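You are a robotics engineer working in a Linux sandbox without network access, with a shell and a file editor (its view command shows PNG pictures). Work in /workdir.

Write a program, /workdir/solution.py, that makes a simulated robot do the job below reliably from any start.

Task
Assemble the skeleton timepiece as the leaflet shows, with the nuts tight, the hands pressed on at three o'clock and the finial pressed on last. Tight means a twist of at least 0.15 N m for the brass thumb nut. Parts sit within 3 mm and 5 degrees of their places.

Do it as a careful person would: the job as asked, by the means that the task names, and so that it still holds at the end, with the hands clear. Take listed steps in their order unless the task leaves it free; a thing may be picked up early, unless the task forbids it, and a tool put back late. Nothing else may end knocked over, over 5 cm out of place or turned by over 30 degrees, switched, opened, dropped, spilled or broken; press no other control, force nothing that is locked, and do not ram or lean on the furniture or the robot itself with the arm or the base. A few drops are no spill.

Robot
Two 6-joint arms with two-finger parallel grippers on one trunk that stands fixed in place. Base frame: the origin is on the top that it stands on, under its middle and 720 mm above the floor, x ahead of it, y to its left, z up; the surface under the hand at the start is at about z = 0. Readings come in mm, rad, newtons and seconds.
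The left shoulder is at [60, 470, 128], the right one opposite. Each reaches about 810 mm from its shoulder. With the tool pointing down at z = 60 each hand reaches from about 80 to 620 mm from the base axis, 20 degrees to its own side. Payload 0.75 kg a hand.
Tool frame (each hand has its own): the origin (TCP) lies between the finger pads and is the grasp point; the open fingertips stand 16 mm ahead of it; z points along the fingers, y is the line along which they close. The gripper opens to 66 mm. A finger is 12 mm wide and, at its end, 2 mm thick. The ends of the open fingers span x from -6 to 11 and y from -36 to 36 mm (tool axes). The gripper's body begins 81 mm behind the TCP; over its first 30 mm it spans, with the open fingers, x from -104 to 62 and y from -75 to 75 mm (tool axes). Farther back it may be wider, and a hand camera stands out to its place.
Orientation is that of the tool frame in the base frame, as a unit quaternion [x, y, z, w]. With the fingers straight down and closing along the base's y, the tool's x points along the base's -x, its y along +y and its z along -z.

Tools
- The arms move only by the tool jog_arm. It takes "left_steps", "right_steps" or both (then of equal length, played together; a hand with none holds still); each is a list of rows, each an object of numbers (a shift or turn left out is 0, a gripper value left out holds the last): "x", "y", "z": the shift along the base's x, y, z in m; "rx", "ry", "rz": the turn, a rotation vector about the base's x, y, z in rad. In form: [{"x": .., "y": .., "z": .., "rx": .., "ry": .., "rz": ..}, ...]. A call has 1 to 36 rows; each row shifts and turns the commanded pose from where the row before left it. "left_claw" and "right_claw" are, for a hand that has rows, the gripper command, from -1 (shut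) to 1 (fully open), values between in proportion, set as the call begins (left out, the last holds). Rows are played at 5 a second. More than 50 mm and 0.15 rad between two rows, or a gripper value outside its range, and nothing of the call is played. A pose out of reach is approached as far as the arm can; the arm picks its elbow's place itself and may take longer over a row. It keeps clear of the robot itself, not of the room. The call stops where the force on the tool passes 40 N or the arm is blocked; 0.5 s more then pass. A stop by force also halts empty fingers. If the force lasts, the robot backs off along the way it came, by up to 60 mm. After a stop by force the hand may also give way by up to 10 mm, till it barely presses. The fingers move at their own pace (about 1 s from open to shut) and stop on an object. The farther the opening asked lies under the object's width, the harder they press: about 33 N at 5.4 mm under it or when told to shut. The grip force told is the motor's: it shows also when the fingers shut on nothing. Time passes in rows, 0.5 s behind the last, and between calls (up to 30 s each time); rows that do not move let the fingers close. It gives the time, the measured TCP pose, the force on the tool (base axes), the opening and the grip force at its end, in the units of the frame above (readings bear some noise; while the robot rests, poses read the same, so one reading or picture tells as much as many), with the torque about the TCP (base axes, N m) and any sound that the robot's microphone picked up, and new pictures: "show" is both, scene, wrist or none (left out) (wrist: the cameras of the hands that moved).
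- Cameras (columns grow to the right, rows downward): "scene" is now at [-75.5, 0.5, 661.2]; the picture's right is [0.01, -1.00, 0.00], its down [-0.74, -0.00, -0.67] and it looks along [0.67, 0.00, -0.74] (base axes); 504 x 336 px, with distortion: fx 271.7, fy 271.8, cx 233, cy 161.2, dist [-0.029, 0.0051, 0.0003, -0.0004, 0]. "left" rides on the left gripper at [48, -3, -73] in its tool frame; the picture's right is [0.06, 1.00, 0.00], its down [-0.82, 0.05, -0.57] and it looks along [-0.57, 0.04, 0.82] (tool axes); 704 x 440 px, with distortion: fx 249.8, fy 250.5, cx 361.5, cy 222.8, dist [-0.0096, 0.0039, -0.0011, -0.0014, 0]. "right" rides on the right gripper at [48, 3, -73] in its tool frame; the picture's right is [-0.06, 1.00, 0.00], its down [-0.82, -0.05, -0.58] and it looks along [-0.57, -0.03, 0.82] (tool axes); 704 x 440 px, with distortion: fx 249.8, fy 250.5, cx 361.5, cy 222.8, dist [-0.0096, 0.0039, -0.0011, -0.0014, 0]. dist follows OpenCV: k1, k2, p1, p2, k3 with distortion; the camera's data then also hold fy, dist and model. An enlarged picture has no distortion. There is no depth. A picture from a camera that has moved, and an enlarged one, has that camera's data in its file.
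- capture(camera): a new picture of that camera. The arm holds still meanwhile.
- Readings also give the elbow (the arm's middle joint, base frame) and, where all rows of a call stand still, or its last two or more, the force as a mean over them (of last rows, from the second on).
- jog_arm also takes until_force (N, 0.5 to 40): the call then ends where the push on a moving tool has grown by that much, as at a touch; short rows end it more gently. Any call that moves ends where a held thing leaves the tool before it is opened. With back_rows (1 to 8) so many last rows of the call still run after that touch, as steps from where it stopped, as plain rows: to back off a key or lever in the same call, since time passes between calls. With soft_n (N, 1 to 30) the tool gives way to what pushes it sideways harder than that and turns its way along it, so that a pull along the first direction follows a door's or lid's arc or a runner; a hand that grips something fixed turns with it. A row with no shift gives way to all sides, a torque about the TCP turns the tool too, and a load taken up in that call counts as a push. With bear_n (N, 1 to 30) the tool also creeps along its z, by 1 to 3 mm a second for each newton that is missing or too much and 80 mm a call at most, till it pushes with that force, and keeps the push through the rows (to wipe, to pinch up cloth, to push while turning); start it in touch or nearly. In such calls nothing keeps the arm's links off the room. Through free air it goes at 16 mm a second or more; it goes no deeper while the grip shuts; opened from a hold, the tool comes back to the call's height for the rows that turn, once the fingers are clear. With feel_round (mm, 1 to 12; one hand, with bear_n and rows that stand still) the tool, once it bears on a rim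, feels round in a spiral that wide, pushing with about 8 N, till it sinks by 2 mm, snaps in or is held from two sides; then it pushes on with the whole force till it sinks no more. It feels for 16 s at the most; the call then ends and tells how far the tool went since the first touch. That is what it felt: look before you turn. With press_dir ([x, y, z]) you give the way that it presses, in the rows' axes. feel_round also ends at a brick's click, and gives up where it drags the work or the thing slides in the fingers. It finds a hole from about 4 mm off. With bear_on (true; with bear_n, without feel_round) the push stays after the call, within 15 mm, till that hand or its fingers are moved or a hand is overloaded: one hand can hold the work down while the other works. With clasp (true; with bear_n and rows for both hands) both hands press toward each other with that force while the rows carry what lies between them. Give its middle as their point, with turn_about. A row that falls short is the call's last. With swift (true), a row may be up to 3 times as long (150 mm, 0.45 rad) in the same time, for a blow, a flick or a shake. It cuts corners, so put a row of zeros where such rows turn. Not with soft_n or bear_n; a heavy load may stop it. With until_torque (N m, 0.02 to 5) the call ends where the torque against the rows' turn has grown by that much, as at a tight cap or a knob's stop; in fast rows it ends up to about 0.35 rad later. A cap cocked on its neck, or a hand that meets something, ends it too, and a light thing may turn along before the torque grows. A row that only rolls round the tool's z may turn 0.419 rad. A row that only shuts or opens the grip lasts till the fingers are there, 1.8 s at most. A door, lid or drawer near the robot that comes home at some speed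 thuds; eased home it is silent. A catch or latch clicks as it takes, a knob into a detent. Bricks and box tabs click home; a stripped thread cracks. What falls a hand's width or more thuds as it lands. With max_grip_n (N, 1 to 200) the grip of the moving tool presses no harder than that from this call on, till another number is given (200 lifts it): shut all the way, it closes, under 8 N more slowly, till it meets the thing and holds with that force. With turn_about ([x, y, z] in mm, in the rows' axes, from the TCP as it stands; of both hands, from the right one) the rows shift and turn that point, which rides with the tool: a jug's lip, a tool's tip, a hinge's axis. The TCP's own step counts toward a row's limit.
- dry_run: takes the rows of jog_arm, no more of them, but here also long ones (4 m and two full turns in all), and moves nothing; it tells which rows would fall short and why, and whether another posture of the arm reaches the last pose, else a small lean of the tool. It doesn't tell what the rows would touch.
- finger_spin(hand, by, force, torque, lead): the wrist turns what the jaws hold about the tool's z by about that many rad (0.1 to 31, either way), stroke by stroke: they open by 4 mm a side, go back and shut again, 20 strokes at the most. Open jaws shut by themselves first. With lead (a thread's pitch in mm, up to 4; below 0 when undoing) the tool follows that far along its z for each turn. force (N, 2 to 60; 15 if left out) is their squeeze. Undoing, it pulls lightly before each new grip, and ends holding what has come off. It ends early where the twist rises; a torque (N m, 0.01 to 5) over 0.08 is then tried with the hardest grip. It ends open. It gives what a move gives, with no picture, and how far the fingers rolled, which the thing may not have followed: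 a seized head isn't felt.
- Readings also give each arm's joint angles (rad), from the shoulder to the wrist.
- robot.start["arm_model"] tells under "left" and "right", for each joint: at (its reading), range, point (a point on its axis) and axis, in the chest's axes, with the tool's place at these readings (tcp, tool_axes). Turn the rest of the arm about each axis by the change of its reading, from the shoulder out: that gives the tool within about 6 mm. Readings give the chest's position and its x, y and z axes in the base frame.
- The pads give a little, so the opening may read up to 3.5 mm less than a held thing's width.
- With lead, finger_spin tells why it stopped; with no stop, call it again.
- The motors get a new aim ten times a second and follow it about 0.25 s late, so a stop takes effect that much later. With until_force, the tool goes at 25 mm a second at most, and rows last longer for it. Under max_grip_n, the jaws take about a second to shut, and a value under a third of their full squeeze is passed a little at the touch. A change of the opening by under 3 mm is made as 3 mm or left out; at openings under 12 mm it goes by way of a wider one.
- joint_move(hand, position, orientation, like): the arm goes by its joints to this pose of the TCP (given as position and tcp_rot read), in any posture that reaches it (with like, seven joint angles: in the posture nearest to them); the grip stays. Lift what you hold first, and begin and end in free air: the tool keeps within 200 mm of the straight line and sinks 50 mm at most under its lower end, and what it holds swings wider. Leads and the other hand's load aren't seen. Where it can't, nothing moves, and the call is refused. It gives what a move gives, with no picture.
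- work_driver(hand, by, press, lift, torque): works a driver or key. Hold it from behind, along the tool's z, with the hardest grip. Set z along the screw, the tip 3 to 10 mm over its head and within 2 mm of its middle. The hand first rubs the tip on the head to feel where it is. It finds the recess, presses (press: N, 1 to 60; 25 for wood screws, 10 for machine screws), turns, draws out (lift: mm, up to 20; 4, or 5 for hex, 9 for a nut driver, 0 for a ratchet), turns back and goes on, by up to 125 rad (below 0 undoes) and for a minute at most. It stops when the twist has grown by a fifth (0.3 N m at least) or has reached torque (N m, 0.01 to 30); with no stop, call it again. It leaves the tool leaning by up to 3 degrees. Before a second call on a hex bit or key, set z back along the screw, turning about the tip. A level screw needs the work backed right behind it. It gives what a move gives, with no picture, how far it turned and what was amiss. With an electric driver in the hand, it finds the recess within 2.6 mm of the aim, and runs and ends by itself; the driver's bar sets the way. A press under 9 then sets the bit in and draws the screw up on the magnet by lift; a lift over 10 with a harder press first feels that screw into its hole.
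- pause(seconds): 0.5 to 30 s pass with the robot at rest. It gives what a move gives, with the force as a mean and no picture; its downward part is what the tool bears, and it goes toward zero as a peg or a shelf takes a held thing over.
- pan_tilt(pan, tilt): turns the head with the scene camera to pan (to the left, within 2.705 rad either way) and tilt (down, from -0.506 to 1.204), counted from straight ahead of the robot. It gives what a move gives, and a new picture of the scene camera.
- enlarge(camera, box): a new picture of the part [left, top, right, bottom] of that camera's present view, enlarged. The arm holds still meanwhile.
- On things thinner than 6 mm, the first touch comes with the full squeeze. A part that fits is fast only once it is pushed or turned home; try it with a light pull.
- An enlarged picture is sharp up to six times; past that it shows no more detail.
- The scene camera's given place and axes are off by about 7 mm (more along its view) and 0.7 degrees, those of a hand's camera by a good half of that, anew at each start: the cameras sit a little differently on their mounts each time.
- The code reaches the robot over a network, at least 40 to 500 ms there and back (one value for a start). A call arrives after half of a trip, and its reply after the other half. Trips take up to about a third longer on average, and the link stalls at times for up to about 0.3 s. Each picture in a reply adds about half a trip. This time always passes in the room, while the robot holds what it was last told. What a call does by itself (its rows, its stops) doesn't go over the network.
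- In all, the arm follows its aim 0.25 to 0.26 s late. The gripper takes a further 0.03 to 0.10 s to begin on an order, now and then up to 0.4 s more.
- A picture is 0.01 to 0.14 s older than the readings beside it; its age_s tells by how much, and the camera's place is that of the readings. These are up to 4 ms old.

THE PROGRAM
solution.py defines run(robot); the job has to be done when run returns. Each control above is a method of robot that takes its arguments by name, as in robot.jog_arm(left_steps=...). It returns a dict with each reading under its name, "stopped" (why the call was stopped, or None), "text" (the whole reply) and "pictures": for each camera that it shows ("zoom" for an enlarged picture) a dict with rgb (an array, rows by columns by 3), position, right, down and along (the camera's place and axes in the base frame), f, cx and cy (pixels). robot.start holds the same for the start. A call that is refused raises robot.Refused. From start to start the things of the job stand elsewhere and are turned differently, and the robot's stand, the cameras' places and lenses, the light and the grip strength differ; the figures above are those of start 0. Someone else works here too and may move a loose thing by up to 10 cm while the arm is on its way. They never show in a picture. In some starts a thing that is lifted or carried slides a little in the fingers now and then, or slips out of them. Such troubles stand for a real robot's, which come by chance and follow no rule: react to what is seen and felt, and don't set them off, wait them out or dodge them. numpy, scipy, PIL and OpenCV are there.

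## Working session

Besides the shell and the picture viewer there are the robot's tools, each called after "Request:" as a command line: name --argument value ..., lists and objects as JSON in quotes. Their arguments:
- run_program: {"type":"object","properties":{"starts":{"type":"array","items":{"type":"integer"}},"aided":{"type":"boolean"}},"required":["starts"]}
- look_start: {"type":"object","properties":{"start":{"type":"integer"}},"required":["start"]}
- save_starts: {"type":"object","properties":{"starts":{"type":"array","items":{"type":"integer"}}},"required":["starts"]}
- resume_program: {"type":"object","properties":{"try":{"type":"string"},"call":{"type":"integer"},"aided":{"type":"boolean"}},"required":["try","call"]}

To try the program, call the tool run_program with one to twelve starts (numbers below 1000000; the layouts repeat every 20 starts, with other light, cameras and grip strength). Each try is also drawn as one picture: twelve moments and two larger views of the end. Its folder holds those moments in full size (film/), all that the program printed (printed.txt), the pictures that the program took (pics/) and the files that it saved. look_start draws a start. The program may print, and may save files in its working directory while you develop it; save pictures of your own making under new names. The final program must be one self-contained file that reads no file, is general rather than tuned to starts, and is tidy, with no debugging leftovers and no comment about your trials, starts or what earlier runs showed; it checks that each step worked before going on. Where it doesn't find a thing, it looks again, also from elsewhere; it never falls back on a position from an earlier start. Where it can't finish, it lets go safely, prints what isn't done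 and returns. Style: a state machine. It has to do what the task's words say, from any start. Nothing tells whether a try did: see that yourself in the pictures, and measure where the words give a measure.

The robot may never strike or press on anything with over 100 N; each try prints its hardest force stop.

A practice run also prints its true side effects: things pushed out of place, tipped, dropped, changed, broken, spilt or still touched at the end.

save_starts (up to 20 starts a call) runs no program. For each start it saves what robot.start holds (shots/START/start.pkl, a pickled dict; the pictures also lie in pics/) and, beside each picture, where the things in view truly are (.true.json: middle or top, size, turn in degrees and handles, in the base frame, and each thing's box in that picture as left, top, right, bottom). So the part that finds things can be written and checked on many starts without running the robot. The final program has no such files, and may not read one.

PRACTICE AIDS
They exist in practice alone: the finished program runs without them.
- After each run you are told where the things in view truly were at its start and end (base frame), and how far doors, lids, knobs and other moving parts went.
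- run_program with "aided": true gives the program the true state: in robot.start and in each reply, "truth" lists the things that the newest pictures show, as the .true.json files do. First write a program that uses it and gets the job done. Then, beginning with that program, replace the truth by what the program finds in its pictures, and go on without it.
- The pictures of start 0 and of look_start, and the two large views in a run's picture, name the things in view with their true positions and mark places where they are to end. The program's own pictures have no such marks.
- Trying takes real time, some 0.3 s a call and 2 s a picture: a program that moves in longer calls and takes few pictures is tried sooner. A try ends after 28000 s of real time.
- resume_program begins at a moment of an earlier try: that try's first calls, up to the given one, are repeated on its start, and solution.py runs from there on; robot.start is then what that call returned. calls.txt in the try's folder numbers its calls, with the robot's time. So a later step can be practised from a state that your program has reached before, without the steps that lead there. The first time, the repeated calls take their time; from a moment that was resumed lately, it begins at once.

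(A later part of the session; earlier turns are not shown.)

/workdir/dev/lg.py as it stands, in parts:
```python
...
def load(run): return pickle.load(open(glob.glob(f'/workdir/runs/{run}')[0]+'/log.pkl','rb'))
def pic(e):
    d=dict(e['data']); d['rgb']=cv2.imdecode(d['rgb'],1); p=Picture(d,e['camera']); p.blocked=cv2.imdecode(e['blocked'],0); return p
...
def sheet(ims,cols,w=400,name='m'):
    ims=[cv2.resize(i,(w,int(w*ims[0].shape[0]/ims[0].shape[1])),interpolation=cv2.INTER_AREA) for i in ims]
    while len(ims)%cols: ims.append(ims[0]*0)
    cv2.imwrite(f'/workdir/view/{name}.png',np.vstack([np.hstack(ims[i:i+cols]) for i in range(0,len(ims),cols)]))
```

```bash
cd /workdir; cat src/c_picture.py src/d_parts.py
```

```text
# ---------------------------------------------------------------- pictures

class Picture:
    """A picture with its lens and the best known pose of its camera."""

    def __init__(self, data, camera):
        self.rgb = np.asarray(data["rgb"])
        self.camera = camera
        self.f = np.array([data["f"], data.get("fy", data["f"])], float)
        self.centre = np.array([data["cx"], data["cy"]], float)
        self.dist = data.get("dist")
        self.size = np.array(self.rgb.shape[1::-1])
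        self.blocked = np.zeros(self.rgb.shape[:2], np.uint8)
        self.tone = cv2.GaussianBlur(np.sqrt(self.rgb.astype(np.float32) + 12) * 20, (0, 0), 0.9)
        self.slopes = {}

    @property
    def eye(self):
        return self.camera[:3, 3]

    def project(self, X):
        X = (np.asarray(X, float) - self.eye) @ self.camera[:3, :3]
        depth = np.maximum(X[..., 2], 1.0)
        x, y = X[..., 0] / depth, X[..., 1] / depth
        if self.dist is not None:
            k1, k2, p1, p2 = self.dist[:4]
            r = np.minimum(x * x + y * y, 4.0)
            k = 1 + k1 * r + k2 * r * r
            x, y = x * k + 2 * p1 * x * y + p2 * (r + 2 * x * x), y * k + p1 * (r + 2 * y * y) + 2 * p2 * x * y
        return np.stack([x, y], -1) * self.f + self.centre

    def rays(self, uv):
        xy = (np.atleast_2d(uv).astype(float) - self.centre) / self.f
        if self.dist is not None:
            xy = cv2.undistortPoints(xy[:, None], np.eye(3), np.array(self.dist, float))[:, 0]
        return unit(np.c_[xy, np.ones(len(xy))] @ self.camera[:3, :3].T)

    def on_level(self, uv, z):
        rays = self.rays(uv)
        return self.eye + rays * ((z - self.eye[2]) / np.minimum(rays[:, 2], -0.05))[:, None]

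    def scale(self, point):
        """Pixels per mm at a point."""
        return self.f[0] / max((point - self.eye) @ self.camera[:3, 2], 10.0)

    def shows(self, uv, border=3):
        inside = ((uv > border) & (uv < self.size - 1 - border)).all(-1)
        index = np.clip(np.round(uv), 0, self.size - 1).astype(int)
        return inside & (self.blocked[index[..., 1], index[..., 0]] == 0)

    def block(self, corners):
        """Leaves out the part of the picture that a convex body covers."""
        hull = cv2.convexHull(np.clip(self.project(corners), -2e4, 2e4).astype(np.int32))
        cv2.fillConvexPoly(self.blocked, hull, 1)

    def sample(self, image, uv):
        uv = uv.astype(np.float32)
        return cv2.remap(image, uv[..., 0], uv[..., 1], cv2.INTER_LINEAR, borderMode=cv2.BORDER_REPLICATE)

    def slope(self, step):
        """Edge directions (as doubled angles, saturating with contrast) at 1 / step of the size."""
        if step not in self.slopes:
            small = cv2.GaussianBlur(self.tone, (0, 0), 0.6 * step)[::step, ::step]
            gx, gy = (cv2.Sobel(small, cv2.CV_32F, i, 1 - i, scale=0.125) for i in (1, 0))
            c, s = (gx * gx - gy * gy).sum(2), 2 * (gx * gy).sum(2)
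            power = np.hypot(c, s) + 1e-6
            gain = (self.blocked[::step, ::step] == 0) / (np.sqrt(power) * (np.sqrt(power) + 5))
            self.slopes[step] = np.dstack([c * gain, s * gain]).astype(np.float32)
        return self.slopes[step]

    def nearest_edges(self, uv, normals, reach, contrast=None):
        """For each point, the offset along its normal to the likeliest edge, and that edge's strength."""
        k = np.arange(-reach - 1.5, reach + 1.51, 0.5)
        line = uv[:, None] + k[None, :, None] * normals[:, None]
        side = 1.2 * normals[:, None, ::-1] * [-1, 1]
        before, middle, after = (self.sample(self.tone, line + o * side) for o in (-1, 0, 1))
        profile = (before + middle + after) / 3
        change = profile[:, 2:] - profile[:, :-2]
        g = np.linalg.norm(change, axis=2)
        if contrast is not None:
            signed = np.maximum(np.einsum("nkc,nc->nk", change, contrast), 0)
            g = np.where(contrast.any(1)[:, None], signed, g)
        askew = np.linalg.norm(after - before, axis=2)[:, 2:-2] / 2.4
        k, inner = k[2:-2], g[:, 1:-1]
        peak = (inner >= g[:, :-2]) & (inner >= g[:, 2:]) & (askew < 0.8 * inner)
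        merit = np.where(peak, inner / (inner + 12) * np.exp(-0.5 * (k / (0.7 * reach)) ** 2), 0)
        i, j = np.arange(len(uv)), merit.argmax(1)
        a, b, c = g[i, j], g[i, j + 1], g[i, j + 2]
        offset = k[j] + np.clip(0.25 * (a - c) / np.minimum(a - 2 * b + c, -1e-6), -0.3, 0.3)
        return offset, np.where(merit[i, j] > 0, b, 0)


class Outline:
    """The edges that a shape at pose T should show in one picture."""

    def __init__(self, picture, solids, T, screens=()):
        X, tangents, firm = visible_edges(solids, T, picture.eye)
        X, tangents = apply(T, X), tangents @ T[:3, :3].T
        uv = picture.project(X)
        seen = picture.shows(uv)
        for other, where in screens:
            seen[seen] = ~hidden(other, where, X[seen], picture.eye, 0.8)
        self.X, self.uv, self.firm = X[seen], uv[seen], firm[seen]
        along = unit(picture.project(self.X + 0.05 * tangents[seen]) - self.uv)
        self.normals = along[:, ::-1] * [-1, 1]
        self.picture = picture

    def best_shift(self, reach, step):
        """The shift in pixels, within reach, that lays the outline on edges, and how well it does."""
        if len(self.uv) < 8:
            return np.zeros(2), -1.0
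        field = self.picture.slope(step)
        n = int(np.ceil(reach / step))
        field = cv2.copyMakeBorder(field, n + 1, n + 1, n + 1, n + 1, cv2.BORDER_CONSTANT)
        doubled = np.c_[self.normals[:, 0] ** 2 - self.normals[:, 1] ** 2, 2 * self.normals.prod(1)].astype(np.float32)
        total = np.zeros((2 * n + 1, 2 * n + 1), np.float32)
        for (u, v), d in zip(np.round(self.uv / step).astype(int) + 1, doubled):
            total += field[v:v + 2 * n + 1, u:u + 2 * n + 1] @ d
        v, u = np.unravel_index(total.argmax(), total.shape)
        return (np.array([u, v]) - n) * float(step), float(total[v, u]) / (len(self.uv) + 10)

    def measure(self, reach, pivot):
        """Offsets to the picture's edges (pixels), their weights, and their rates under a twist."""
        picture = self.picture
        if len(self.uv) == 0:
            return np.zeros(0), np.zeros(0), np.zeros((0, 6))
        offset, strength = picture.nearest_edges(self.uv, self.normals, reach)
        weight = np.where(strength > 2.5, strength / (strength + 6), 0)
        rate = np.stack([((picture.project(self.X + 0.01 * e) - self.uv) * self.normals).sum(1) * 100
                         for e in (EX, EY, EZ)], 1)
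        return offset, weight, np.c_[cross(self.X - pivot, rate), rate]


class Fit:
    """A shape's pose as fitted to edges, the share of its outline that met one, and its information matrix."""

    def __init__(self, T, support, information, pivot, count):
        self.T, self.support, self.information, self.pivot, self.count = T, support, information, pivot, count


def stiffness(turns, shifts, axes=np.eye(3)):
    """The information matrix of a prior with these deviations about and along the given axes."""
    frame = np.kron(np.eye(2), axes)
    return frame @ np.diag(1 / np.r_[np.ones(3) * turns, np.ones(3) * shifts] ** 2) @ frame.T


def fit_edges(pictures, solids, T, centre, prior, reaches, screens=(), expected=None):
    """Refines the pose T of a shape so that its edges lie on those in the pictures.

    `centre` is the point of the shape that it turns about, `prior` holds it near the
    pose `expected`, and `reaches` lists how far edges are sought in each round (pixels).
    """
    expected = T if expected is None else expected
    for reach in reaches:
        pivot = apply(T, centre)
        outlines = [Outline(picture, solids, T, screens) for picture in pictures]
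        offset, weight, J = (np.concatenate(m) for m in zip(*[outline.measure(reach, pivot) for outline in outlines]))
        error = np.r_[rotvec(T[:3, :3] @ expected[:3, :3].T), pivot - apply(expected, centre)]
        twist = np.zeros(6)
        for spread in (max(reach / 2, 0.8), max(reach / 4, 0.6), max(reach / 6, 0.5)):
            w = weight / (1 + ((J @ twist - offset) / spread) ** 2) ** 2 / (1 + spread ** 2)
            information = J.T @ (J * w[:, None])
            twist = np.linalg.solve(information + prior, J.T @ (w * offset) - prior @ error)
        T = moved(T, twist, pivot)
    met = (weight > 0) * np.exp(-0.5 * (J @ twist - offset) ** 2)
    due = np.where(np.concatenate([outline.firm for outline in outlines]), 1, 0.35)
    return Fit(T, float(met @ due / (due @ due + 5)), information, apply(T, centre), len(offset))


def seek_edges(picture, solids, guesses, centre, prior, reach, screens=(), keep=3, expected=None):
    """Slides each guessed pose across the view by up to `reach` mm, and refines the best few."""
    scale = picture.scale(apply(guesses[0], centre))
    step = int(np.clip(round(0.35 * scale), 1, 4))
    ranked = []
    for T in guesses:
        shift, merit = Outline(picture, solids, T, screens).best_shift(reach * scale, step)
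        point = apply(T, centre)
        ray = picture.rays(picture.project(point) + shift)[0]
        ranked.append((merit, pose(picture.eye + ray * np.linalg.norm(point - picture.eye) - point) @ T))
    ranked.sort(key=lambda item: -item[0])
    reaches = (2 + 1.5 * step, 2 + step, 3, 2, 2)
    fits = [fit_edges([picture], solids, T, centre, prior, reaches, screens, expected) for _, T in ranked[:keep]]
    return max(fits, key=lambda fit: fit.support)


# ------------------------------------------------------------------- parts
# A part's frame has its origin in the middle of its foot and z up its bore.

class Kind:
    """A kind of part: its shape, and the bands (radius, from z, to z) where fingers may hold it."""

    def __init__(self, name, solids, bands=(), keyed=False, reversible=False):
        self.name, self.solids, self.bands = name, solids, bands
        self.keyed, self.reversible = keyed, reversible
        self.corners = np.vstack([solid.corners() for solid in solids])
        self.height = self.corners[:, 2].max()
        self.centre = EZ * (self.height + self.corners[:, 2].min()) / 2
        self.radius = np.linalg.norm(self.corners - self.centre, axis=1).max()
        self.painted = [(solid, solid.corners()) for solid in solids if solid.colour is not None]


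class Thing:
    """A part, or the plate, with its best known pose."""

    def __init__(self, kind, T):
        self.kind, self.T, self.mounted = kind, T, False

    @property
    def middle(self):
        return apply(self.T, self.kind.centre)


def arbor(z):
    """The steel tube of a wheel, split where its disc sits."""
    return [Round(STEEL, 0, z, 5.75, bore=2.5, edges="bwi"), Round(STEEL, z, 44, 5.75, bore=2.5, edges="twi")]


def wheel(name, colour, top, tips, roots, inner):
    disc = [Round(None, top - 2, top, tips, bore=inner, edges="tb"),
            Round(None, top - 2, top, roots, bore=inner, edges="t"),
            Round(colour, top - 2, top, (tips + roots) / 2 - 0.3, bore=inner, edges="i"),
            Round(STEEL, top - 9, top - 3, 7.5, edges="")]
    return Kind(name, arbor(top - 2) + disc, [(5.75, top, 44)])


def pointer(name, half_width, shoulder, length):
    blade = [(5.5, -half_width), (shoulder, -half_width), (length, 0), (shoulder, half_width), (5.5, half_width)]
    return Kind(name, [Slab(DARK, 0, 1.5, blade, 1), Round(DARK, 0, 10, 6.2, bore=2.5)], [(6.2, 0, 10)], keyed=True)


def anchor_arms():
    pieces = [(5, -2.2), (16.4, 10.9), (15.4, 14.9), (3.3, -0.1)], [(16.4, 10.9), (19.6, 18.4), (15.4, 19.4), (15.4, 14.9)]
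    pieces += tuple([(-x, y) for x, y in piece[::-1]] for piece in pieces)
    return [Slab(DARK, 27.9, 31.7, piece) for piece in pieces]


def disc_mark(z, r, at=(0, 0)):
    return Round(DARK, z - 0.1, z + 0.01, r, edges="t", at=at)


BARREL = Kind("mainspring barrel", [Round(BRASS, 0, 12, 25, bore=2.5, edges="bwi"), Round(BRASS, 12, 14, 28.8, edges=""),
                                    Round(None, 12, 14, 29.8, edges="tb"), arbor(14)[1]], [(5.75, 14, 44)])
CENTRE = wheel("center wheel", BRASS, 19, 26.8, 24.8, 22)
THIRD = wheel("third wheel", BRASS, 23, 22.8, 20.8, 18)
FOURTH = wheel("fourth wheel", BRASS, 27, 19.8, 17.8, 15)
ESCAPE = wheel("escape wheel", STEEL, 31, 14.2, 12.2, 10)
ANCHOR = Kind("pallet anchor", arbor(28) + anchor_arms(), [(5.75, 32, 44)], keyed=True)
STEM = Kind("bell stem", [Round(DARK, 0, 50, 8, bore=3.5)], [(8, 0, 50)], reversible=True)
PILLAR = Kind("brass pillar", [Round(BRASS, 0, 4, 9, bore=3.5), Round(BRASS, 4, 41, 7, edges="w"),
                               Round(BRASS, 41, 45, 9, bore=3.5)], [(7, 5, 40)], reversible=True)
BELL = Kind("steel bell", [Round(None, 0, 8, 26, edges="bw"), Round(STEEL, 8, 14, 24, 22, edges=""),
                           Round(STEEL, 14, 19.9, 22, 10, edges=""), disc_mark(20, 3.7)], [(26, 0, 8)])
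BRIDGE = Kind("bridge bar", [Slab(BRASS, 0, 8, rectangle(10, 124), 4), disc_mark(8, 3.5, (0, 112)),
                             disc_mark(8, 3.5, (0, -112)), disc_mark(8, 2.5, (0, 32))], [(10, 0, 8)], keyed=True)
NUT = Kind("brass thumb nut", [Round(BRASS, 0, 4, 7.5, bore=3.35), Round(BRASS, 4, 13, 11, bore=3.35, edges="i"),
                               Round(None, 4, 13, 11.5, bore=3.35, edges="tbw"),
                               Round(None, 4, 13, 11, bore=3.35, edges="t")], [(11.5, 4, 13)])
DIAL = Kind("clock face", [Round(None, 0, 4, 6, edges=""), Round(BRASS, 4, 13, 28),
                           Round(STEEL, 13, 13.4, 27.05, edges="t"), disc_mark(13.4, 2.96)], [(28, 4, 13)], keyed=True)
HOUR = pointer("hour hand", 2.5, 11.9, 16.9)
MINUTE = pointer("minute hand", 1.5, 18.2, 26.2)
FINIAL = Kind("finial", [Round(BRASS, 0, 8, 6.5), Round(BRASS, 8, 10.9, 6.5, 5.7, edges="tw"),
                         Round(BRASS, 10.9, 13, 5.7, 2, edges="")], [(6.5, 0, 8)])

# The plate's frame has its origin in the middle of the brass sheet, on top. Its pins stand in a row along y.
ROW = -22
BELL_STUD = (38, -50)
STUDS = [(ROW, 118), (ROW, -106), BELL_STUD]
TALL_PIN = (ROW, 38)
STUD_TOP, PIN_TOP, TALL_PIN_TOP = 62.7, 40, 90
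MAT, TABLE, PLATE_LEVEL = 10, 0, 36


def pin(at, top):
    return [Round(STEEL, 0, top - 2, 2, edges="bw", at=at), Round(STEEL, top - 2, top, 2, 0.9, edges="tw", at=at)]


def stud(at):
    return [Round(STEEL, 0, 52, 3, edges="bw", at=at), Round(STEEL, 52, STUD_TOP - 0.6, 3, edges="w", at=at),
            Round(STEEL, STUD_TOP - 0.6, STUD_TOP, 3, 2.4, edges="t", at=at)]


PLATE_BODY = [Slab(BRASS, -22, -5, rectangle(72.2, 134.4), 8), Slab(BRASS, -1.4, 0, rectangle(65.05, 127.55), 4)]
PLATE_POSTS = sum([pin((ROW, y), PIN_TOP) for y in (75, 4, -26, -53, -80)] + [stud(at) for at in STUDS],
                  pin(TALL_PIN, TALL_PIN_TOP))
PLATE = Kind("plate", PLATE_BODY + PLATE_POSTS, keyed=True)
KINDS = [BARREL, CENTRE, THIRD, FOURTH, ESCAPE, ANCHOR, STEM, PILLAR, BELL, NUT, DIAL, HOUR, MINUTE, FINIAL]
```

```bash
cd /workdir; cat src/e_search.py src/g_plate.py src/z_job.py dev/tail.py dev/build.py dev/lg.py
```

```text
# ----------------------------------------------------------- finding things

def ramp(x, zero, one):
    return np.clip((x - zero) / (one - zero), 0, 1)


def mat_colour(picture):
    """The colour of the blue mat in a picture, or None if too little of it shows."""
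    rgb = picture.rgb[::4, ::4].reshape(-1, 3).astype(float)
    blue = (rgb[:, 2] > 1.2 * rgb[:, 0]) & (rgb[:, 2] > 0.97 * rgb[:, 1]) & (rgb[:, 1] > 55)
    return np.median(rgb[blue], axis=0) if blue.mean() > 0.04 else None


class Plan:
    """A picture laid out on a level round a point, each cell rated as brass, steel, dark or ground."""

    def __init__(self, picture, mat, centre, half, density):
        self.picture, self.level, self.density = picture, centre[2], density
        self.origin = centre[:2] - half
        g = np.arange(int(2 * half * density)) / density
        uv = picture.project(np.dstack(np.meshgrid(self.origin[0] + g, self.origin[1] + g) + (np.full((len(g),) * 2, self.level),)))
        self.seen = picture.shows(uv, 0)
        blur = max(0.5 * picture.scale(centre) / density, 0.5)
        rgb = picture.sample(cv2.GaussianBlur(picture.rgb.astype(np.float32), (0, 0), blur), uv)
        r, g, b = np.moveaxis(np.log((rgb + 6) / (mat + 6)), 2, 0)
        red, yellow = ramp(r - g, 0.06, 0.18), ramp(r - b, 0.78, 1.05)
        dark = ramp(r, -0.8, -1.15) * (1 - red * yellow)
        share = np.dstack([red * yellow, red * (1 - yellow) * (1 - dark), dark, (1 - red) * (1 - dark)])
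        self.share = share * self.seen[..., None]
        worth = share - 0.4 * share[..., GROUND:] - [0.3, 0.1, 0.3, 0.35]
        self.worth = (worth * self.seen[..., None]).astype(np.float32)

    def cells(self, X):
        eye = self.picture.eye
        X = eye + (X - eye) * ((self.level - eye[2]) / np.minimum(X[:, 2:] - eye[2], -20))
        return (X[:, :2] - self.origin) * self.density

    def stamp(self, kind, T):
        """A painting of a part at pose T with ground round it, and the cell where its corner lies."""
        eye, border = apply(inv(T), self.picture.eye), int(np.ceil((1.5 + 0.08 * kind.radius) * self.density))
        cells = self.cells(apply(T, kind.corners))
        corner = np.floor(cells.min(0)).astype(int) - border
        image = np.zeros(tuple((np.ceil(cells.max(0)).astype(int) - corner + border + 1)[::-1]) + (4,), np.float32)

        def outline(X):
            return cv2.convexHull(np.round((self.cells(apply(T, X)) - corner) * 8).astype(np.int32))

        for solid, corners in sorted(kind.painted, key=lambda item: -abs(eye[2] - (item[0].z0 + item[0].z1) / 2)):
            outlines = [outline(corners)]
            if solid.bore:
                outlines.append(outline(ring(solid.bore, solid.z1 if eye[2] > solid.z0 else solid.z0, 16)))
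            cv2.fillPoly(image, outlines, tuple(np.eye(4)[solid.colour]), shift=3)
            if 0 < solid.bore < 5:
                cv2.fillConvexPoly(image, outlines[1], (0, 0.3, 0.7, 0), shift=3)
        body = image.sum(2)
        image[..., GROUND] = cv2.dilate(body, np.ones((2 * border + 1,) * 2, np.uint8)) - body
        return image, corner

    def match(self, kind, T, reach):
        """Slides a part's painting by up to `reach` mm; gives the area that it explains (mm2) and its pose."""
        stamp, corner = self.stamp(kind, T)
        n = int(np.ceil(reach * self.density))
        shift = np.float32([[1, 0, n - corner[0]], [0, 1, n - corner[1]]])
        window = cv2.warpAffine(self.worth, shift, (stamp.shape[1] + 2 * n, stamp.shape[0] + 2 * n), flags=cv2.INTER_NEAREST)
        _, best, _, place = cv2.minMaxLoc(cv2.matchTemplate(window, stamp, cv2.TM_CCORR))
        height = self.picture.eye[2]
        nearness = (height - apply(T, kind.centre)[2]) / (height - self.level)
        return best / self.density ** 2, pose(np.r_[(np.array(place) - n) / self.density * nearness, 0]) @ T

    def bulky(self):
        """The cells of things that are far larger than any part."""
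        disc = cv2.getStructuringElement(cv2.MORPH_ELLIPSE, (int(76 * self.density) | 1,) * 2)
        return cv2.morphologyEx((self.share[..., GROUND] < 0.5).astype(np.uint8), cv2.MORPH_OPEN, disc) > 0

    def spots(self):
        """Points where something small stands out from the ground, each with how much it does."""
        near_bulk = cv2.dilate(self.bulky().astype(np.uint8), np.ones((int(8 * self.density) | 1,) * 2, np.uint8)) > 0
        small = (ramp(self.share[..., GROUND], 0.7, 0.3) * ~near_bulk).astype(np.float32)
        thick = cv2.GaussianBlur(small, (0, 0), 5 * self.density)
        peak = (thick == cv2.dilate(thick, np.ones((int(24 * self.density) | 1,) * 2, np.uint8))) & (thick > 0.22)
        return [(np.r_[self.origin + np.array([j, i]) / self.density, self.level], thick[i, j]) for i, j in np.argwhere(peak)]


def postures(kind, tilts):
    """Rotations of a part, spread over these tilts."""
    spins = np.arange(0, 2 * np.pi, np.pi / 12 if len(tilts) == 1 else np.pi / 4) if kind.keyed and kind is not DIAL else [0]
    for tilt in tilts:
        if tilt <= np.pi / 2 + 0.01 or not kind.reversible:
            for way in np.linspace(0, 2 * np.pi, max(1, round(16 * np.sin(tilt))), endpoint=False):
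                for spin in spins:
                    yield rot(tilt * np.array([np.cos(way), np.sin(way), 0])) @ rot(EZ * spin)


def resting(kind, R, eye, point, level):
    """The pose of a part, turned by R, that touches a level and has its middle on the ray from the eye to a point."""
    height = level - ((kind.corners - kind.centre) @ R[2]).min()
    middle = eye + (point - eye) * (height - eye[2]) / (point[2] - eye[2])
    return pose(middle - R @ kind.centre, R)


def best_match(plan, kind, point, tilts, reach):
    """The pose in which a part, lying about a point, best explains the colours there, and its merit."""
    def attempt(R, near, reach):
        return plan.match(kind, resting(kind, R, plan.picture.eye, near, MAT - 2), reach)

    matches = sorted((attempt(R, point, reach) for R in postures(kind, tilts)), key=lambda match: -match[0])[:3]
    for step in (0.2, 0.1, 0.05) * (len(tilts) > 1):
        for i, (_, T) in enumerate(matches):
            turns = np.vstack([np.zeros(3), T[:3, :3].T[:2 + kind.keyed], -T[:3, :3].T[:2 + kind.keyed]]) * step
            matches[i] = max((attempt(rot(v) @ T[:3, :3], apply(T, kind.centre), 3) for v in turns), key=lambda match: match[0])
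    return max(matches, key=lambda match: match[0])


def refine(picture, kind, T, screens=(), reach=2.5):
    """Fits a part's edges, starting from a pose that may be some mm and degrees off."""
    middle = apply(T, kind.centre)
    away = unit(middle - picture.eye)
    turns = [np.zeros(3)] + [sign * 0.08 * axis for sign in (1, -1) for axis in T[:3, :3].T[:2 + kind.keyed]]
    guesses = [moved(T, np.r_[v, depth * away], middle) for v in turns for depth in (-3, 2, 8)]
    return seek_edges(picture, kind.solids, guesses, kind.centre, stiffness(0.1, 4), reach, screens, keep=4)


def identify(picture, mat, point, kinds, screens=(), reach=22):
    """Which of these kinds of part lies about a point, and how: (kind, fit), or None."""
    plan = Plan(picture, mat, point, 75, 1.25)
    found = []
    for tilts in ([0], rad(np.arange(22.5, 181, 22.5))):
        matches = sorted(((*best_match(plan, kind, point, tilts, reach), kind) for kind in kinds), key=lambda match: -match[0])
        for area, T, kind in matches[:4]:
            if area > max(0.55 * matches[0][0], 25):
                fit = refine(picture, kind, T, screens)
                found.append((plan.match(kind, fit.T, 1)[0] * fit.support ** 2, kind, fit))
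        found.sort(key=lambda item: -item[0])
        if found and found[0][2].support > 0.75 and found[0][1] is not NUT:
            break
    return found[0][1:] if found and found[0][2].support > 0.55 else None


# ------------------------------------------------- the plate and calibration

PLATE_MARKS = PLATE_BODY[1:] + PLATE_POSTS


def seek_plate(picture, mat, near, reach):
    """Looks for the plate in a wide picture, within reach of a pose; gives its fit or None."""
    plan, T = Plan(picture, mat, near[:3, 3], reach + 190, 0.35), near
    for reach, step in (reach, 0.12), (20, 0.03):
        area, T = max((plan.match(PLATE, T @ turn(EZ * k * step), reach) for k in range(-4, 5)), key=lambda m: m[0])
    if area < 9000:
        return None
    scale = picture.scale(T[:3, 3])
    reaches = np.round(np.array([12, 12, 9, 6, 4, 3]) * scale) + 1
    fit = fit_edges([picture], PLATE_BODY[:1], T, np.zeros(3), stiffness(0.05, 15), reaches)
    guesses = [fit.T @ pose(shift) for shift in np.vstack([np.zeros(3), 5 * np.eye(3), -5 * np.eye(3)])]
    fit = max((fit_edges([picture], PLATE.solids, T, np.zeros(3), stiffness(0.05, 10), (6, 5, 4, 3, 3, 2)) for T in guesses),
              key=lambda fit: fit.support)
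    return fit if fit.support > 0.6 else None


class Calibration:
    """Learns the arms' errors and the plate's place from views of the plate (a Kalman filter)."""

    def __init__(self, arms):
        self.arms = arms
        self.x = np.zeros(3 + 9 * len(arms))
        self.P = np.diag(np.r_[500, 500, 1, np.tile([0.03] * 6 + [0.007] * 3, len(arms))] ** 2)

    @staticmethod
    def plate_at(x):
        return pose([x[0], x[1], PLATE_LEVEL], rot(EZ * x[2]))

    def forget_plate(self):
        self.P[:3], self.P[:, :3] = 0, 0
        self.P[:3, :3] = np.diag([500.0, 500, 1]) ** 2

    def share(self, arm):
        first = 3 + 9 * self.arms.index(arm)
        return slice(first, first + 9)

    def learn(self, arm, fit):
        """Takes in a fit of the plate in the arm's latest picture; gives the plate's pose."""
        seen, pivot, own = inv(arm.camera()) @ fit.T, apply(inv(fit.T), fit.pivot), self.share(arm)

        def misfit(x):
            T, plate = arm.camera(x[own]) @ seen, self.plate_at(x)
            return np.r_[rotvec(T[:3, :3] @ plate[:3, :3].T), apply(T, pivot) - apply(plate, pivot)]

        x = self.x
        for _ in range(4):
            r = misfit(x)
            H = np.stack([(misfit(x + 1e-5 * e) - r) / 1e-5 for e in np.eye(len(x))], 1)
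            jitter = H[:, own][:, :6] * [0.002, 0.002, 0.002, 0.004, 0.003, 0.008]
            noise = 2 * np.linalg.inv(fit.information + stiffness(1, 300)) + jitter @ jitter.T
            gain = self.P @ H.T @ np.linalg.inv(H @ self.P @ H.T + noise)
            x = self.x - gain @ (r + H @ (self.x - x))
        self.x, self.P = x, self.P - gain @ H @ self.P
        for each in self.arms:
            each.errors = x[self.share(each)]
        return self.plate_at(x)


# --------------------------------------------------------------------- job

class Job:
    def __init__(self, robot):
        self.robot = robot
        self.arms = [Arm(robot, "left"), Arm(robot, "right")]
        self.calibration = Calibration(self.arms)
        self.plate = Thing(PLATE, pose([400, 0, PLATE_LEVEL]))

    def rest_pose(self, arm):
        point = arm.shoulder * [1, 0.8, 0] + [240, 0, 270]
        return pose(point, tool_axes(arm.bearing(point), 0))

    def travel(self, arm, T):
        arm.follow(arm.arc(arm.q, arm.joints(T)))

    def view(self, arm, point, distance, bearing, lean):
        for extra in rad(np.arange(0, 50, 5)):
            for pull in (0, 0.3, 0.6, 1):
                T = arm.viewpoint(point, distance, bearing + pull * wrap(arm.bearing(point) - bearing), lean + extra)
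                if arm.leeway(T) > 0.15:
                    self.travel(arm, T)
                    return True
        return False

    def calibrate(self):
        for arm in self.arms:
            self.travel(arm, self.rest_pose(arm))
        for arm in self.arms:
            arm.find_mount()
            s = -arm.sign
            first = True
            for spot, distance, bearing, lean in (((0, 0), 330, 0, 10), ((0, 60), 230, -50, 15), ((0, 0), 250, -90, 40), ((0, -30), 200, -20, 35),
                                                  ((0, 60), 280, -150, 0), ((0, 40), 330, 40, 5), ((-20, 30), 170, -60, 25)):
                point = apply(self.plate.T, [spot[0], s * spot[1], 20])
                if not self.view(arm, point, distance, s * rad(bearing), rad(lean)):
                    print("no view", spot, distance, bearing)
                    continue
                fit = seek_plate(arm.picture(), arm.mat, self.plate.T, 150 if first else 40)
                if fit is None:
                    print("no plate")
                    continue
                first = False
                picture = arm.picture(apply(fit.T, PLATE.corners))
                fit = fit_edges([picture], PLATE_MARKS, fit.T, np.zeros(3), stiffness(0.02, 5), (6, 4, 3, 2, 2))
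                print(arm.side, (fit.T[:3, 3] - self.plate.T[:3, 3]).round(1), np.degrees(rotvec(fit.T @ inv(self.plate.T))).round(2), round(fit.support, 2))
                self.plate.T = self.calibration.learn(arm, fit)
            arm.gauge_friction()
            print(arm.side, "play", arm.play.round(4), np.degrees(arm.errors).round(2), self.plate.T[:3, 3].round(1))
            for y in (130, 380):
                for x in (200, 350, 500):
                    self.view(arm, np.array([x, s * y, 20]), 330, 0, rad(5))
                    arm.picture()
            self.travel(arm, self.rest_pose(arm))


def run(robot):
    Job(robot).calibrate()


# ======================================================= DEV TAIL (not part of the final program)
import pickle as _pk, sys as _sys, time as _time, traceback as _tb
np.set_printoptions(suppress=True, linewidth=170, precision=2)
_LOG = []
_state = dict(calls=0, truth=None, t=0)


class _Spy:
    def __init__(self, robot):
        self._r = robot; self.start = robot.start; self.Refused = robot.Refused

    def __getattr__(self, name):
        f = getattr(self._r, name)

        def call(**kw):
            r = f(**kw); _state['calls'] += 1; _state['t'] = r.get('t', _state['t'])
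            if r.get('truth'): _state['truth'] = r['truth']
            if r.get('stopped'): print('   [stopped #%d %s] %s' % (_state['calls'], name, r['stopped']))
            _state['last'] = r
            return r
        return call


_picture = Arm.picture


def _logged(self, X=None, masked=True):
    p = _picture(self, X, masked); d = dict(list(_state['last']['pictures'].values())[0])
    d['rgb'] = cv2.imencode('.png', d['rgb'])[1]
    _LOG.append(dict(tag=_sys._getframe(1).f_code.co_name, call=_state['calls'], side=self.side, data=d, camera=p.camera, wide=X is None, q=self.q.copy(), aim=self.aim.copy(),
                     tool=self.tool(), opening=self.opening, mat=self.mat, mount=self.mount, errors=self.errors.copy(), blocked=cv2.imencode('.png', p.blocked)[1], truth=_state['last'].get('truth')))
    return p


Arm.picture = _logged
_run = run


def run(robot):
    t0 = _time.time()
    try:
        (_experiment if '_experiment' in globals() else _run)(_Spy(robot))
    except Exception:
        _tb.print_exc(file=_sys.stdout)
    finally:
        _pk.dump(_LOG, open('log.pkl', 'wb'))
        print('calls', _state['calls'], 'pictures', len(_LOG), 'robot time', _state['t'], 'wall', round(_time.time() - t0), 'cpu', round(_time.process_time()))
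"""build.py            -> dev/sol.py only
build.py dev [exp.py] -> solution.py with dev tail (and an experiment)
build.py final        -> clean solution.py"""
import glob,sys
src=''.join(open(f).read() for f in sorted(glob.glob('/workdir/src/*.py')))
open('/workdir/dev/sol.py','w').write(src)
if len(sys.argv)>1:
    if sys.argv[1]=='dev': src+=open('/workdir/dev/tail.py').read()+''.join(open(f).read() for f in sys.argv[2:])
    open('/workdir/solution.py','w').write(src)
import sys; sys.path.insert(0,'/workdir/dev')
from sol import *
import pickle,time,glob
np.set_printoptions(suppress=True,linewidth=170,precision=2)
def load(run): return pickle.load(open(glob.glob(f'/workdir/runs/{run}')[0]+'/log.pkl','rb'))
def pic(e):
    d=dict(e['data']); d['rgb']=cv2.imdecode(d['rgb'],1); p=Picture(d,e['camera']); p.blocked=cv2.imdecode(e['blocked'],0); return p
def draw(p,items=(),screens=(),text=''):
    im=p.rgb[:,:,::-1].copy()
    for k,(solids,T) in enumerate(items):
        for u in Outline(p,solids,T,screens).uv: cv2.circle(im,tuple(np.round(u*4).astype(int)),4,[(255,0,255),(0,255,0),(0,0,255)][k%3],-1,cv2.LINE_AA,2)
    cv2.putText(im,text,(3,22),0,.8,(0,255,255),2); return im
def sheet(ims,cols,w=400,name='m'):
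    ims=[cv2.resize(i,(w,int(w*ims[0].shape[0]/ims[0].shape[1])),interpolation=cv2.INTER_AREA) for i in ims]
    while len(ims)%cols: ims.append(ims[0]*0)
    cv2.imwrite(f'/workdir/view/{name}.png',np.vstack([np.hstack(ims[i:i+cols]) for i in range(0,len(ims),cols)]))
```

```bash
cd /workdir; cat src/f_arm.py
```

```text
# -------------------------------------------------------------------- arms

class Mishap(Exception):
    """A step went wrong in a way that can be tried again."""


JOINTS = [0, 1, 3, 4, 5, 6]
OPEN = 66
TIP = np.array([2.5, 0, 16])


def tool_axes(bearing, lean):
    """The fingers point down, leaning out along a bearing; the camera is on the side behind that bearing."""
    return rot(EZ * bearing) @ rot(EY * (np.pi - lean))


def finger_section(back, opening, side):
    """The four corners of a finger, so far back from its tip (tool frame)."""
    near, far = 7.4 + 0.2 * back + 0.9 * max(back - 52, 0), -2.4 - 0.35 * back
    inner, outer = opening / 2 + 0.1 * back, opening / 2 + 1.6 + 0.46 * back
    return np.array([[x, side * y, TIP[2] - back] for x in (near, far) for y in (inner, outer)])


def finger_edges(opening):
    lines = []
    for side in (-1, 1):
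        tip, back = finger_section(0, opening, side), finger_section(30, opening, side)
        for A, B, n in (tip[1], back[1], 16), (tip[2], back[2], 14), (tip[0], tip[2], 10):
            lines.append((A + 0.06 * (B - A), A + 0.94 * (B - A), n))
    return [Lines(lines)]


class Arm:
    """One arm: its kinematics, its joints' friction, its gripper and its camera.

    Joint angles are those that the motors read; poses are true ones, as far as `errors`
    (six joint offsets and a small turn of the camera) is known.
    """

    def __init__(self, robot, side):
        self.robot, self.side = robot, side
        start, model = robot.start, robot.start["arm_model"][side]
        points = np.array(model["point"])[JOINTS]
        upper = points[2] - points[1]
        self.shoulder = points[1] + start["chest position"]
        self.links = np.linalg.norm([upper, points[4] - points[2], model["tcp"] - points[4]], axis=1)
        self.sign = np.sign(model["axis"][0][2])
        self.knee = np.arctan2(cross(model["axis"][1], EZ) @ upper, upper[2]) - model["at"][1]
        self.range = np.array(model["range"])[JOINTS]
        self.range[2, 0], self.range[3], self.range[4, 0] = self.knee + 0.25, (-1.9, 1.9), 0.2
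        self.errors = np.zeros(9)
        self.note(start)
        self.aim, self.slack = self.q.copy(), np.zeros(6)
        self.play = np.array([5, 10, 2.5, 2.5, 1.5, 3.5]) / 1000
        self.told_mount = inv(self.forward(self.q)) @ self.told_camera(start["pictures"][side])
        self.mount = self.told_mount
        self.wide = Picture(start["pictures"][side], self.camera())
        self.mat = np.array([85.0, 120.0, 150.0])

    # Kinematics

    def forward(self, q):
        waist = rot(EZ * self.sign * q[0])
        upper, fore = waist @ rot(EY * (q[1] + self.knee)), waist @ rot(EY * (q[1] + q[2]))
        hand = fore @ rot(EZ * self.sign * q[3]) @ rot(EY * q[4]) @ rot(EZ * self.sign * q[5])
        return pose(self.shoulder + np.c_[upper[:, 2], fore[:, 2], hand[:, 2]] @ self.links, hand)

    def inverse(self, T):
        """Joint angles for a pose or an array of poses; out of reach, the arm is stretched."""
        R, (a, b, c) = T[..., :3, :3], self.links
        x, y, z = np.moveaxis(T[..., :3, 3] - c * R[..., 2] - self.shoulder, -1, 0)
        waist = np.arctan2(y, x)
        bend = np.arccos(np.clip((x * x + y * y + z * z - a * a - b * b) / (2 * a * b), -1, 1))
        upper = np.arctan2(np.hypot(x, y), z) - np.arctan2(b * np.sin(bend), a + b * np.cos(bend))
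        M = Rotation.from_euler("ZY", np.stack([waist, upper + bend], -1)).inv().as_matrix() @ R
        return np.stack([self.sign * waist, upper - self.knee, bend + self.knee,
                         self.sign * np.arctan2(M[..., 1, 2], M[..., 0, 2]), np.arccos(np.clip(M[..., 2, 2], -1, 1)),
                         self.sign * np.arctan2(M[..., 2, 1], -M[..., 2, 0])], -1)

    def joints(self, T):
        return self.inverse(T) - self.errors[:6]

    def leeway(self, T):
        """How far the joints are from their limits at a pose (negative: out of reach)."""
        q = self.joints(T)
        return np.minimum(q - self.range[:, 0], self.range[:, 1] - q).min(-1)

    def tool(self, q=None):
        return self.forward((self.q if q is None else q) + self.errors[:6])

    def camera(self, errors=None):
        errors = self.errors if errors is None else errors
        return self.forward(self.q + errors[:6]) @ moved(self.mount, np.r_[errors[6:], 0, 0, 0], TIP)

    def bearing(self, point):
        return heading(point - self.shoulder)

    # Moving

    def note(self, reply):
        side = self.side
        self.q = self.inverse(pose(reply[side + "_position"], Rotation.from_quat(reply[side + "_tcp_rot"]).as_matrix()))
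        self.opening = reply[side + "_grip_width"]
        self.force, self.torque = np.array(reply[side + "_wrist_force"]), np.array(reply[side + "_torque"])
        self.stopped, self.text = reply["stopped"], reply["text"]

    def command(self, aims, opening=None, **options):
        """Sends the motors' aim through these joint angles."""
        rows, before = [], self.forward(self.aim)
        for aim in aims:
            after = self.forward(aim)
            step = np.r_[(after[:3, 3] - before[:3, 3]) / 1000, rotvec(after[:3, :3] @ before[:3, :3].T)]
            n = int(max(np.linalg.norm(step[:3]) / 0.049, np.linalg.norm(step[3:]) / 0.149)) + 1
            rows += [dict(zip(("x", "y", "z", "rx", "ry", "rz"), map(float, step / n)))] * n
            before = after
        if opening is not None:
            options[self.side + "_claw"] = float(np.clip(2 * opening / OPEN - 1, -1, 1))
        self.aim = aims[-1]
        for first in range(0, len(rows), 36):
            self.note(self.robot.jog_arm(**{self.side + "_steps": rows[first:first + 36]}, **options))
            if self.stopped:
                self.lose_aim()
                break

    def lose_aim(self):
        """After the robot has moved its aim by itself, takes it to be where the arm is."""
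        self.aim, self.slack = self.q.copy(), np.zeros(6)

    def follow(self, path, opening=None, **options):
        """Moves the joints through a path. A joint that turns back is first led across its friction."""
        aims, aim, q = [], self.aim, self.q
        for goal in path:
            step = goal - q
            step[(np.abs(step) < 0.001) & (step * self.slack <= 0)] = 0
            slack = np.where(step == 0, self.slack, np.sign(step) * self.play)
            aim, q, self.slack = aim + step + slack - self.slack, q + step, slack
            aims.append(aim)
        self.command(aims, opening, **options)

    def line(self, start, end, pace=45):
        """Joint angles along a straight move, `pace` mm or less to a row."""
        shift, twist = end[:3, 3] - start[:3, 3], rotvec(end[:3, :3] @ start[:3, :3].T)
        n = int(max(np.linalg.norm(shift) / pace, np.linalg.norm(twist) / 0.13)) + 1
        poses = np.array([pose(start[:3, 3] + s * shift, rot(s * twist) @ start[:3, :3]) for s in np.arange(1, n + 1) / n])
        if self.leeway(poses).min() < -0.12:
            raise Mishap("the way is out of reach")
        return list(self.joints(poses))

    def arc(self, start, end):
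        """Joint angles along an even move of all joints."""
        coarse = np.array([self.forward(q) for q in np.linspace(start, end, 9)])
        length = np.linalg.norm(np.diff(coarse[:, :3, 3], axis=0), axis=1).max() * 8
        twist = max(np.linalg.norm(rotvec(B[:3, :3] @ A[:3, :3].T)) for A, B in zip(coarse, coarse[1:])) * 8
        return list(np.linspace(start, end, int(max(length / 46, twist / 0.14)) + 2)[1:])

    def glide(self, T, pace=45, opening=None):
        self.follow(self.line(self.tool(), T, pace), opening)

    def settle(self, T, tolerance=1.5, tries=3):
        """Corrects the tool's pose till the readings put it near enough."""
        for _ in range(tries):
            error = inv(T) @ self.tool()
            if np.linalg.norm(error[:3, 3]) < tolerance and np.linalg.norm(rotvec(error)) < tolerance / 80:
                break
            self.glide(T)

    def set_fingers(self, opening, **options):
        self.command([self.aim], opening, **options)

    def gauge_friction(self):
        """Rocks all joints to and fro, and takes their friction from how far they trail."""
        here, lags = self.aim, []
        for way in (1, -1, 1, -1):
            self.command([here - way * 0.03] * 2 + [here - way * 0.015, here])
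            lags.append(way * (here - self.q))
        self.play = np.clip(np.mean(lags, axis=0), 0.001, 0.025)
        self.slack = -self.play

    # Seeing

    @staticmethod
    def told_camera(data):
        return pose(data["position"], square_up(np.c_[data["right"], data["down"], data["along"]]))

    def picture(self, X=None, masked=True):
        """A new picture: the whole view, or an enlargement that takes in the points X."""
        if X is None:
            data = self.robot.capture(camera=self.side)["pictures"][self.side]
        else:
            data = self.robot.enlarge(camera=self.side, box=self.box(X))["pictures"]["zoom"]
        self.q = self.inverse(self.told_camera(data) @ inv(self.told_mount))
        picture = Picture(data, self.camera())
        if masked:
            self.mask_fingers(picture)
        if X is None:
            mat = mat_colour(picture)
            self.mat = self.mat if mat is None else mat
        return picture

    def box(self, X):
        self.wide.camera, size = self.camera(), self.wide.size
        uv = np.clip(self.wide.project(X), 0, size)
        span = np.ceil(size * np.clip((np.ptp(uv, axis=0) / size).max(), 1 / 6, 1)).astype(int)
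        corner = np.clip((uv.min(0) + uv.max(0) - span) / 2, 0, size - span).astype(int)
        return [int(v) for v in np.r_[corner, corner + span]]

    def mask_fingers(self, picture):
        for side in (-1, 1):
            for backs in (-0.6, 50), (50, 72):
                sections = np.vstack([finger_section(back, self.opening - 0.8, side) for back in backs])
                sections += [[0.7, 0, 0], [0.7, 1.2 * side, 0], [-0.7, 0, 0], [-0.7, 1.2 * side, 0]] * 2
                picture.block(apply(self.tool(), sections))

    def find_mount(self):
        """Finds where the camera truly sits, from the fingertips' outline at two openings."""
        views = []
        for opening in (24, OPEN):
            self.set_fingers(opening)
            span = TIP + [[x, y, 0] for x in (-28, 22) for y in (-self.opening / 2 - 22, self.opening / 2 + 22)]
            views.append((self.picture(apply(self.tool(), span), masked=False), self.opening))
        tool, prior = self.tool(), stiffness(0.001, 8)
        toward = unit(apply(tool, TIP) - self.camera()[:3, 3])
        guesses = [pose(toward * depth) @ tool for depth in np.arange(-12, 12.1, 1.5)]
        fits = [seek_edges(picture, finger_edges(opening), guesses, TIP, prior, 12) for picture, opening in views]
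        if min(fit.support for fit in fits) < 0.5:
            raise Mishap("the fingertips were not made out")
        weights = [fit.information[3:, 3:] for fit in fits]
        tip = np.linalg.solve(sum(weights), sum(w @ fit.pivot for w, fit in zip(weights, fits)))
        self.mount = pose(TIP - apply(inv(tool), tip)) @ self.mount

    def viewpoint(self, point, distance, bearing, lean):
        """The tool's pose from which the camera sees a point in the free part of its view."""
        R = tool_axes(bearing, lean)
        return pose(point - R @ (self.mount[:3, 3] + distance * np.array([-0.17, 0, 0.985])), R)
```

```bash
cd /workdir; cat dev/t2.py; cat > dev/t3.py <<'E'
from lg import *
L=load('011_start17')
W=[e for e in L if e['tag']=='calibrate' and e['wide']]
print(len(W)); 
sheet([pic(W[i]).rgb[:,:,::-1] for i in (7,8,9,10,11,12)],2,704)
print(W[8]['truth'][:3])
E
cd dev; python t3.py
```

```text
from lg import *
ims=[]
for run in('011_start0','011_start9','011_start17'):
    L=[e for e in load(run) if e['wide']]; 
    idx=[i for i,e in enumerate(L) if (i+1==len(L) or L[i+1]['call']-e['call']==2 or L[i+1]['side']!=e['side'])]
    n=0
    for i in idx:
        p=pic(L[i]); t=time.time(); pl=Plan(p,L[i]['mat'],np.r_[p.on_level([352,100],28)[0]],260,.8); S=pl.spots(); n+=len(S)
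        im=p.rgb[:300,:,::-1].copy()
        for q,v in S: u=p.project(q).astype(int); cv2.circle(im,tuple(u),9,(0,0,255),1); cv2.putText(im,'%d'%(v*100),tuple(u+8),0,.45,(0,255,255))
        if run=='011_start17': ims.append(im)
    print(n,time.time()-t)
sheet(ims[-12:],3,560)
26
[{'name': 'mainspring barrel', 'centre': [529.0, 327.0, 32.0], 'size': [59.0, 59.0, 44.0], 'yaw': 92.0, 'tilt': 0, 'foot_top_z': [10.0, 54.0]}, {'name': 'center wheel', 'centre': [379.0, 426.0, 20.0], 'size': [53.0, 53.0, 44.0], 'yaw': 128.0, 'tilt': 40, 'foot_top_z': [-17.0, 58.0]}, {'name': 'third wheel', 'centre': [360.0, 317.0, 32.0], 'size': [45.0, 45.0, 44.0], 'yaw': -103.0, 'tilt': 0, 'foot_top_z': [10.0, 54.0]}]
```

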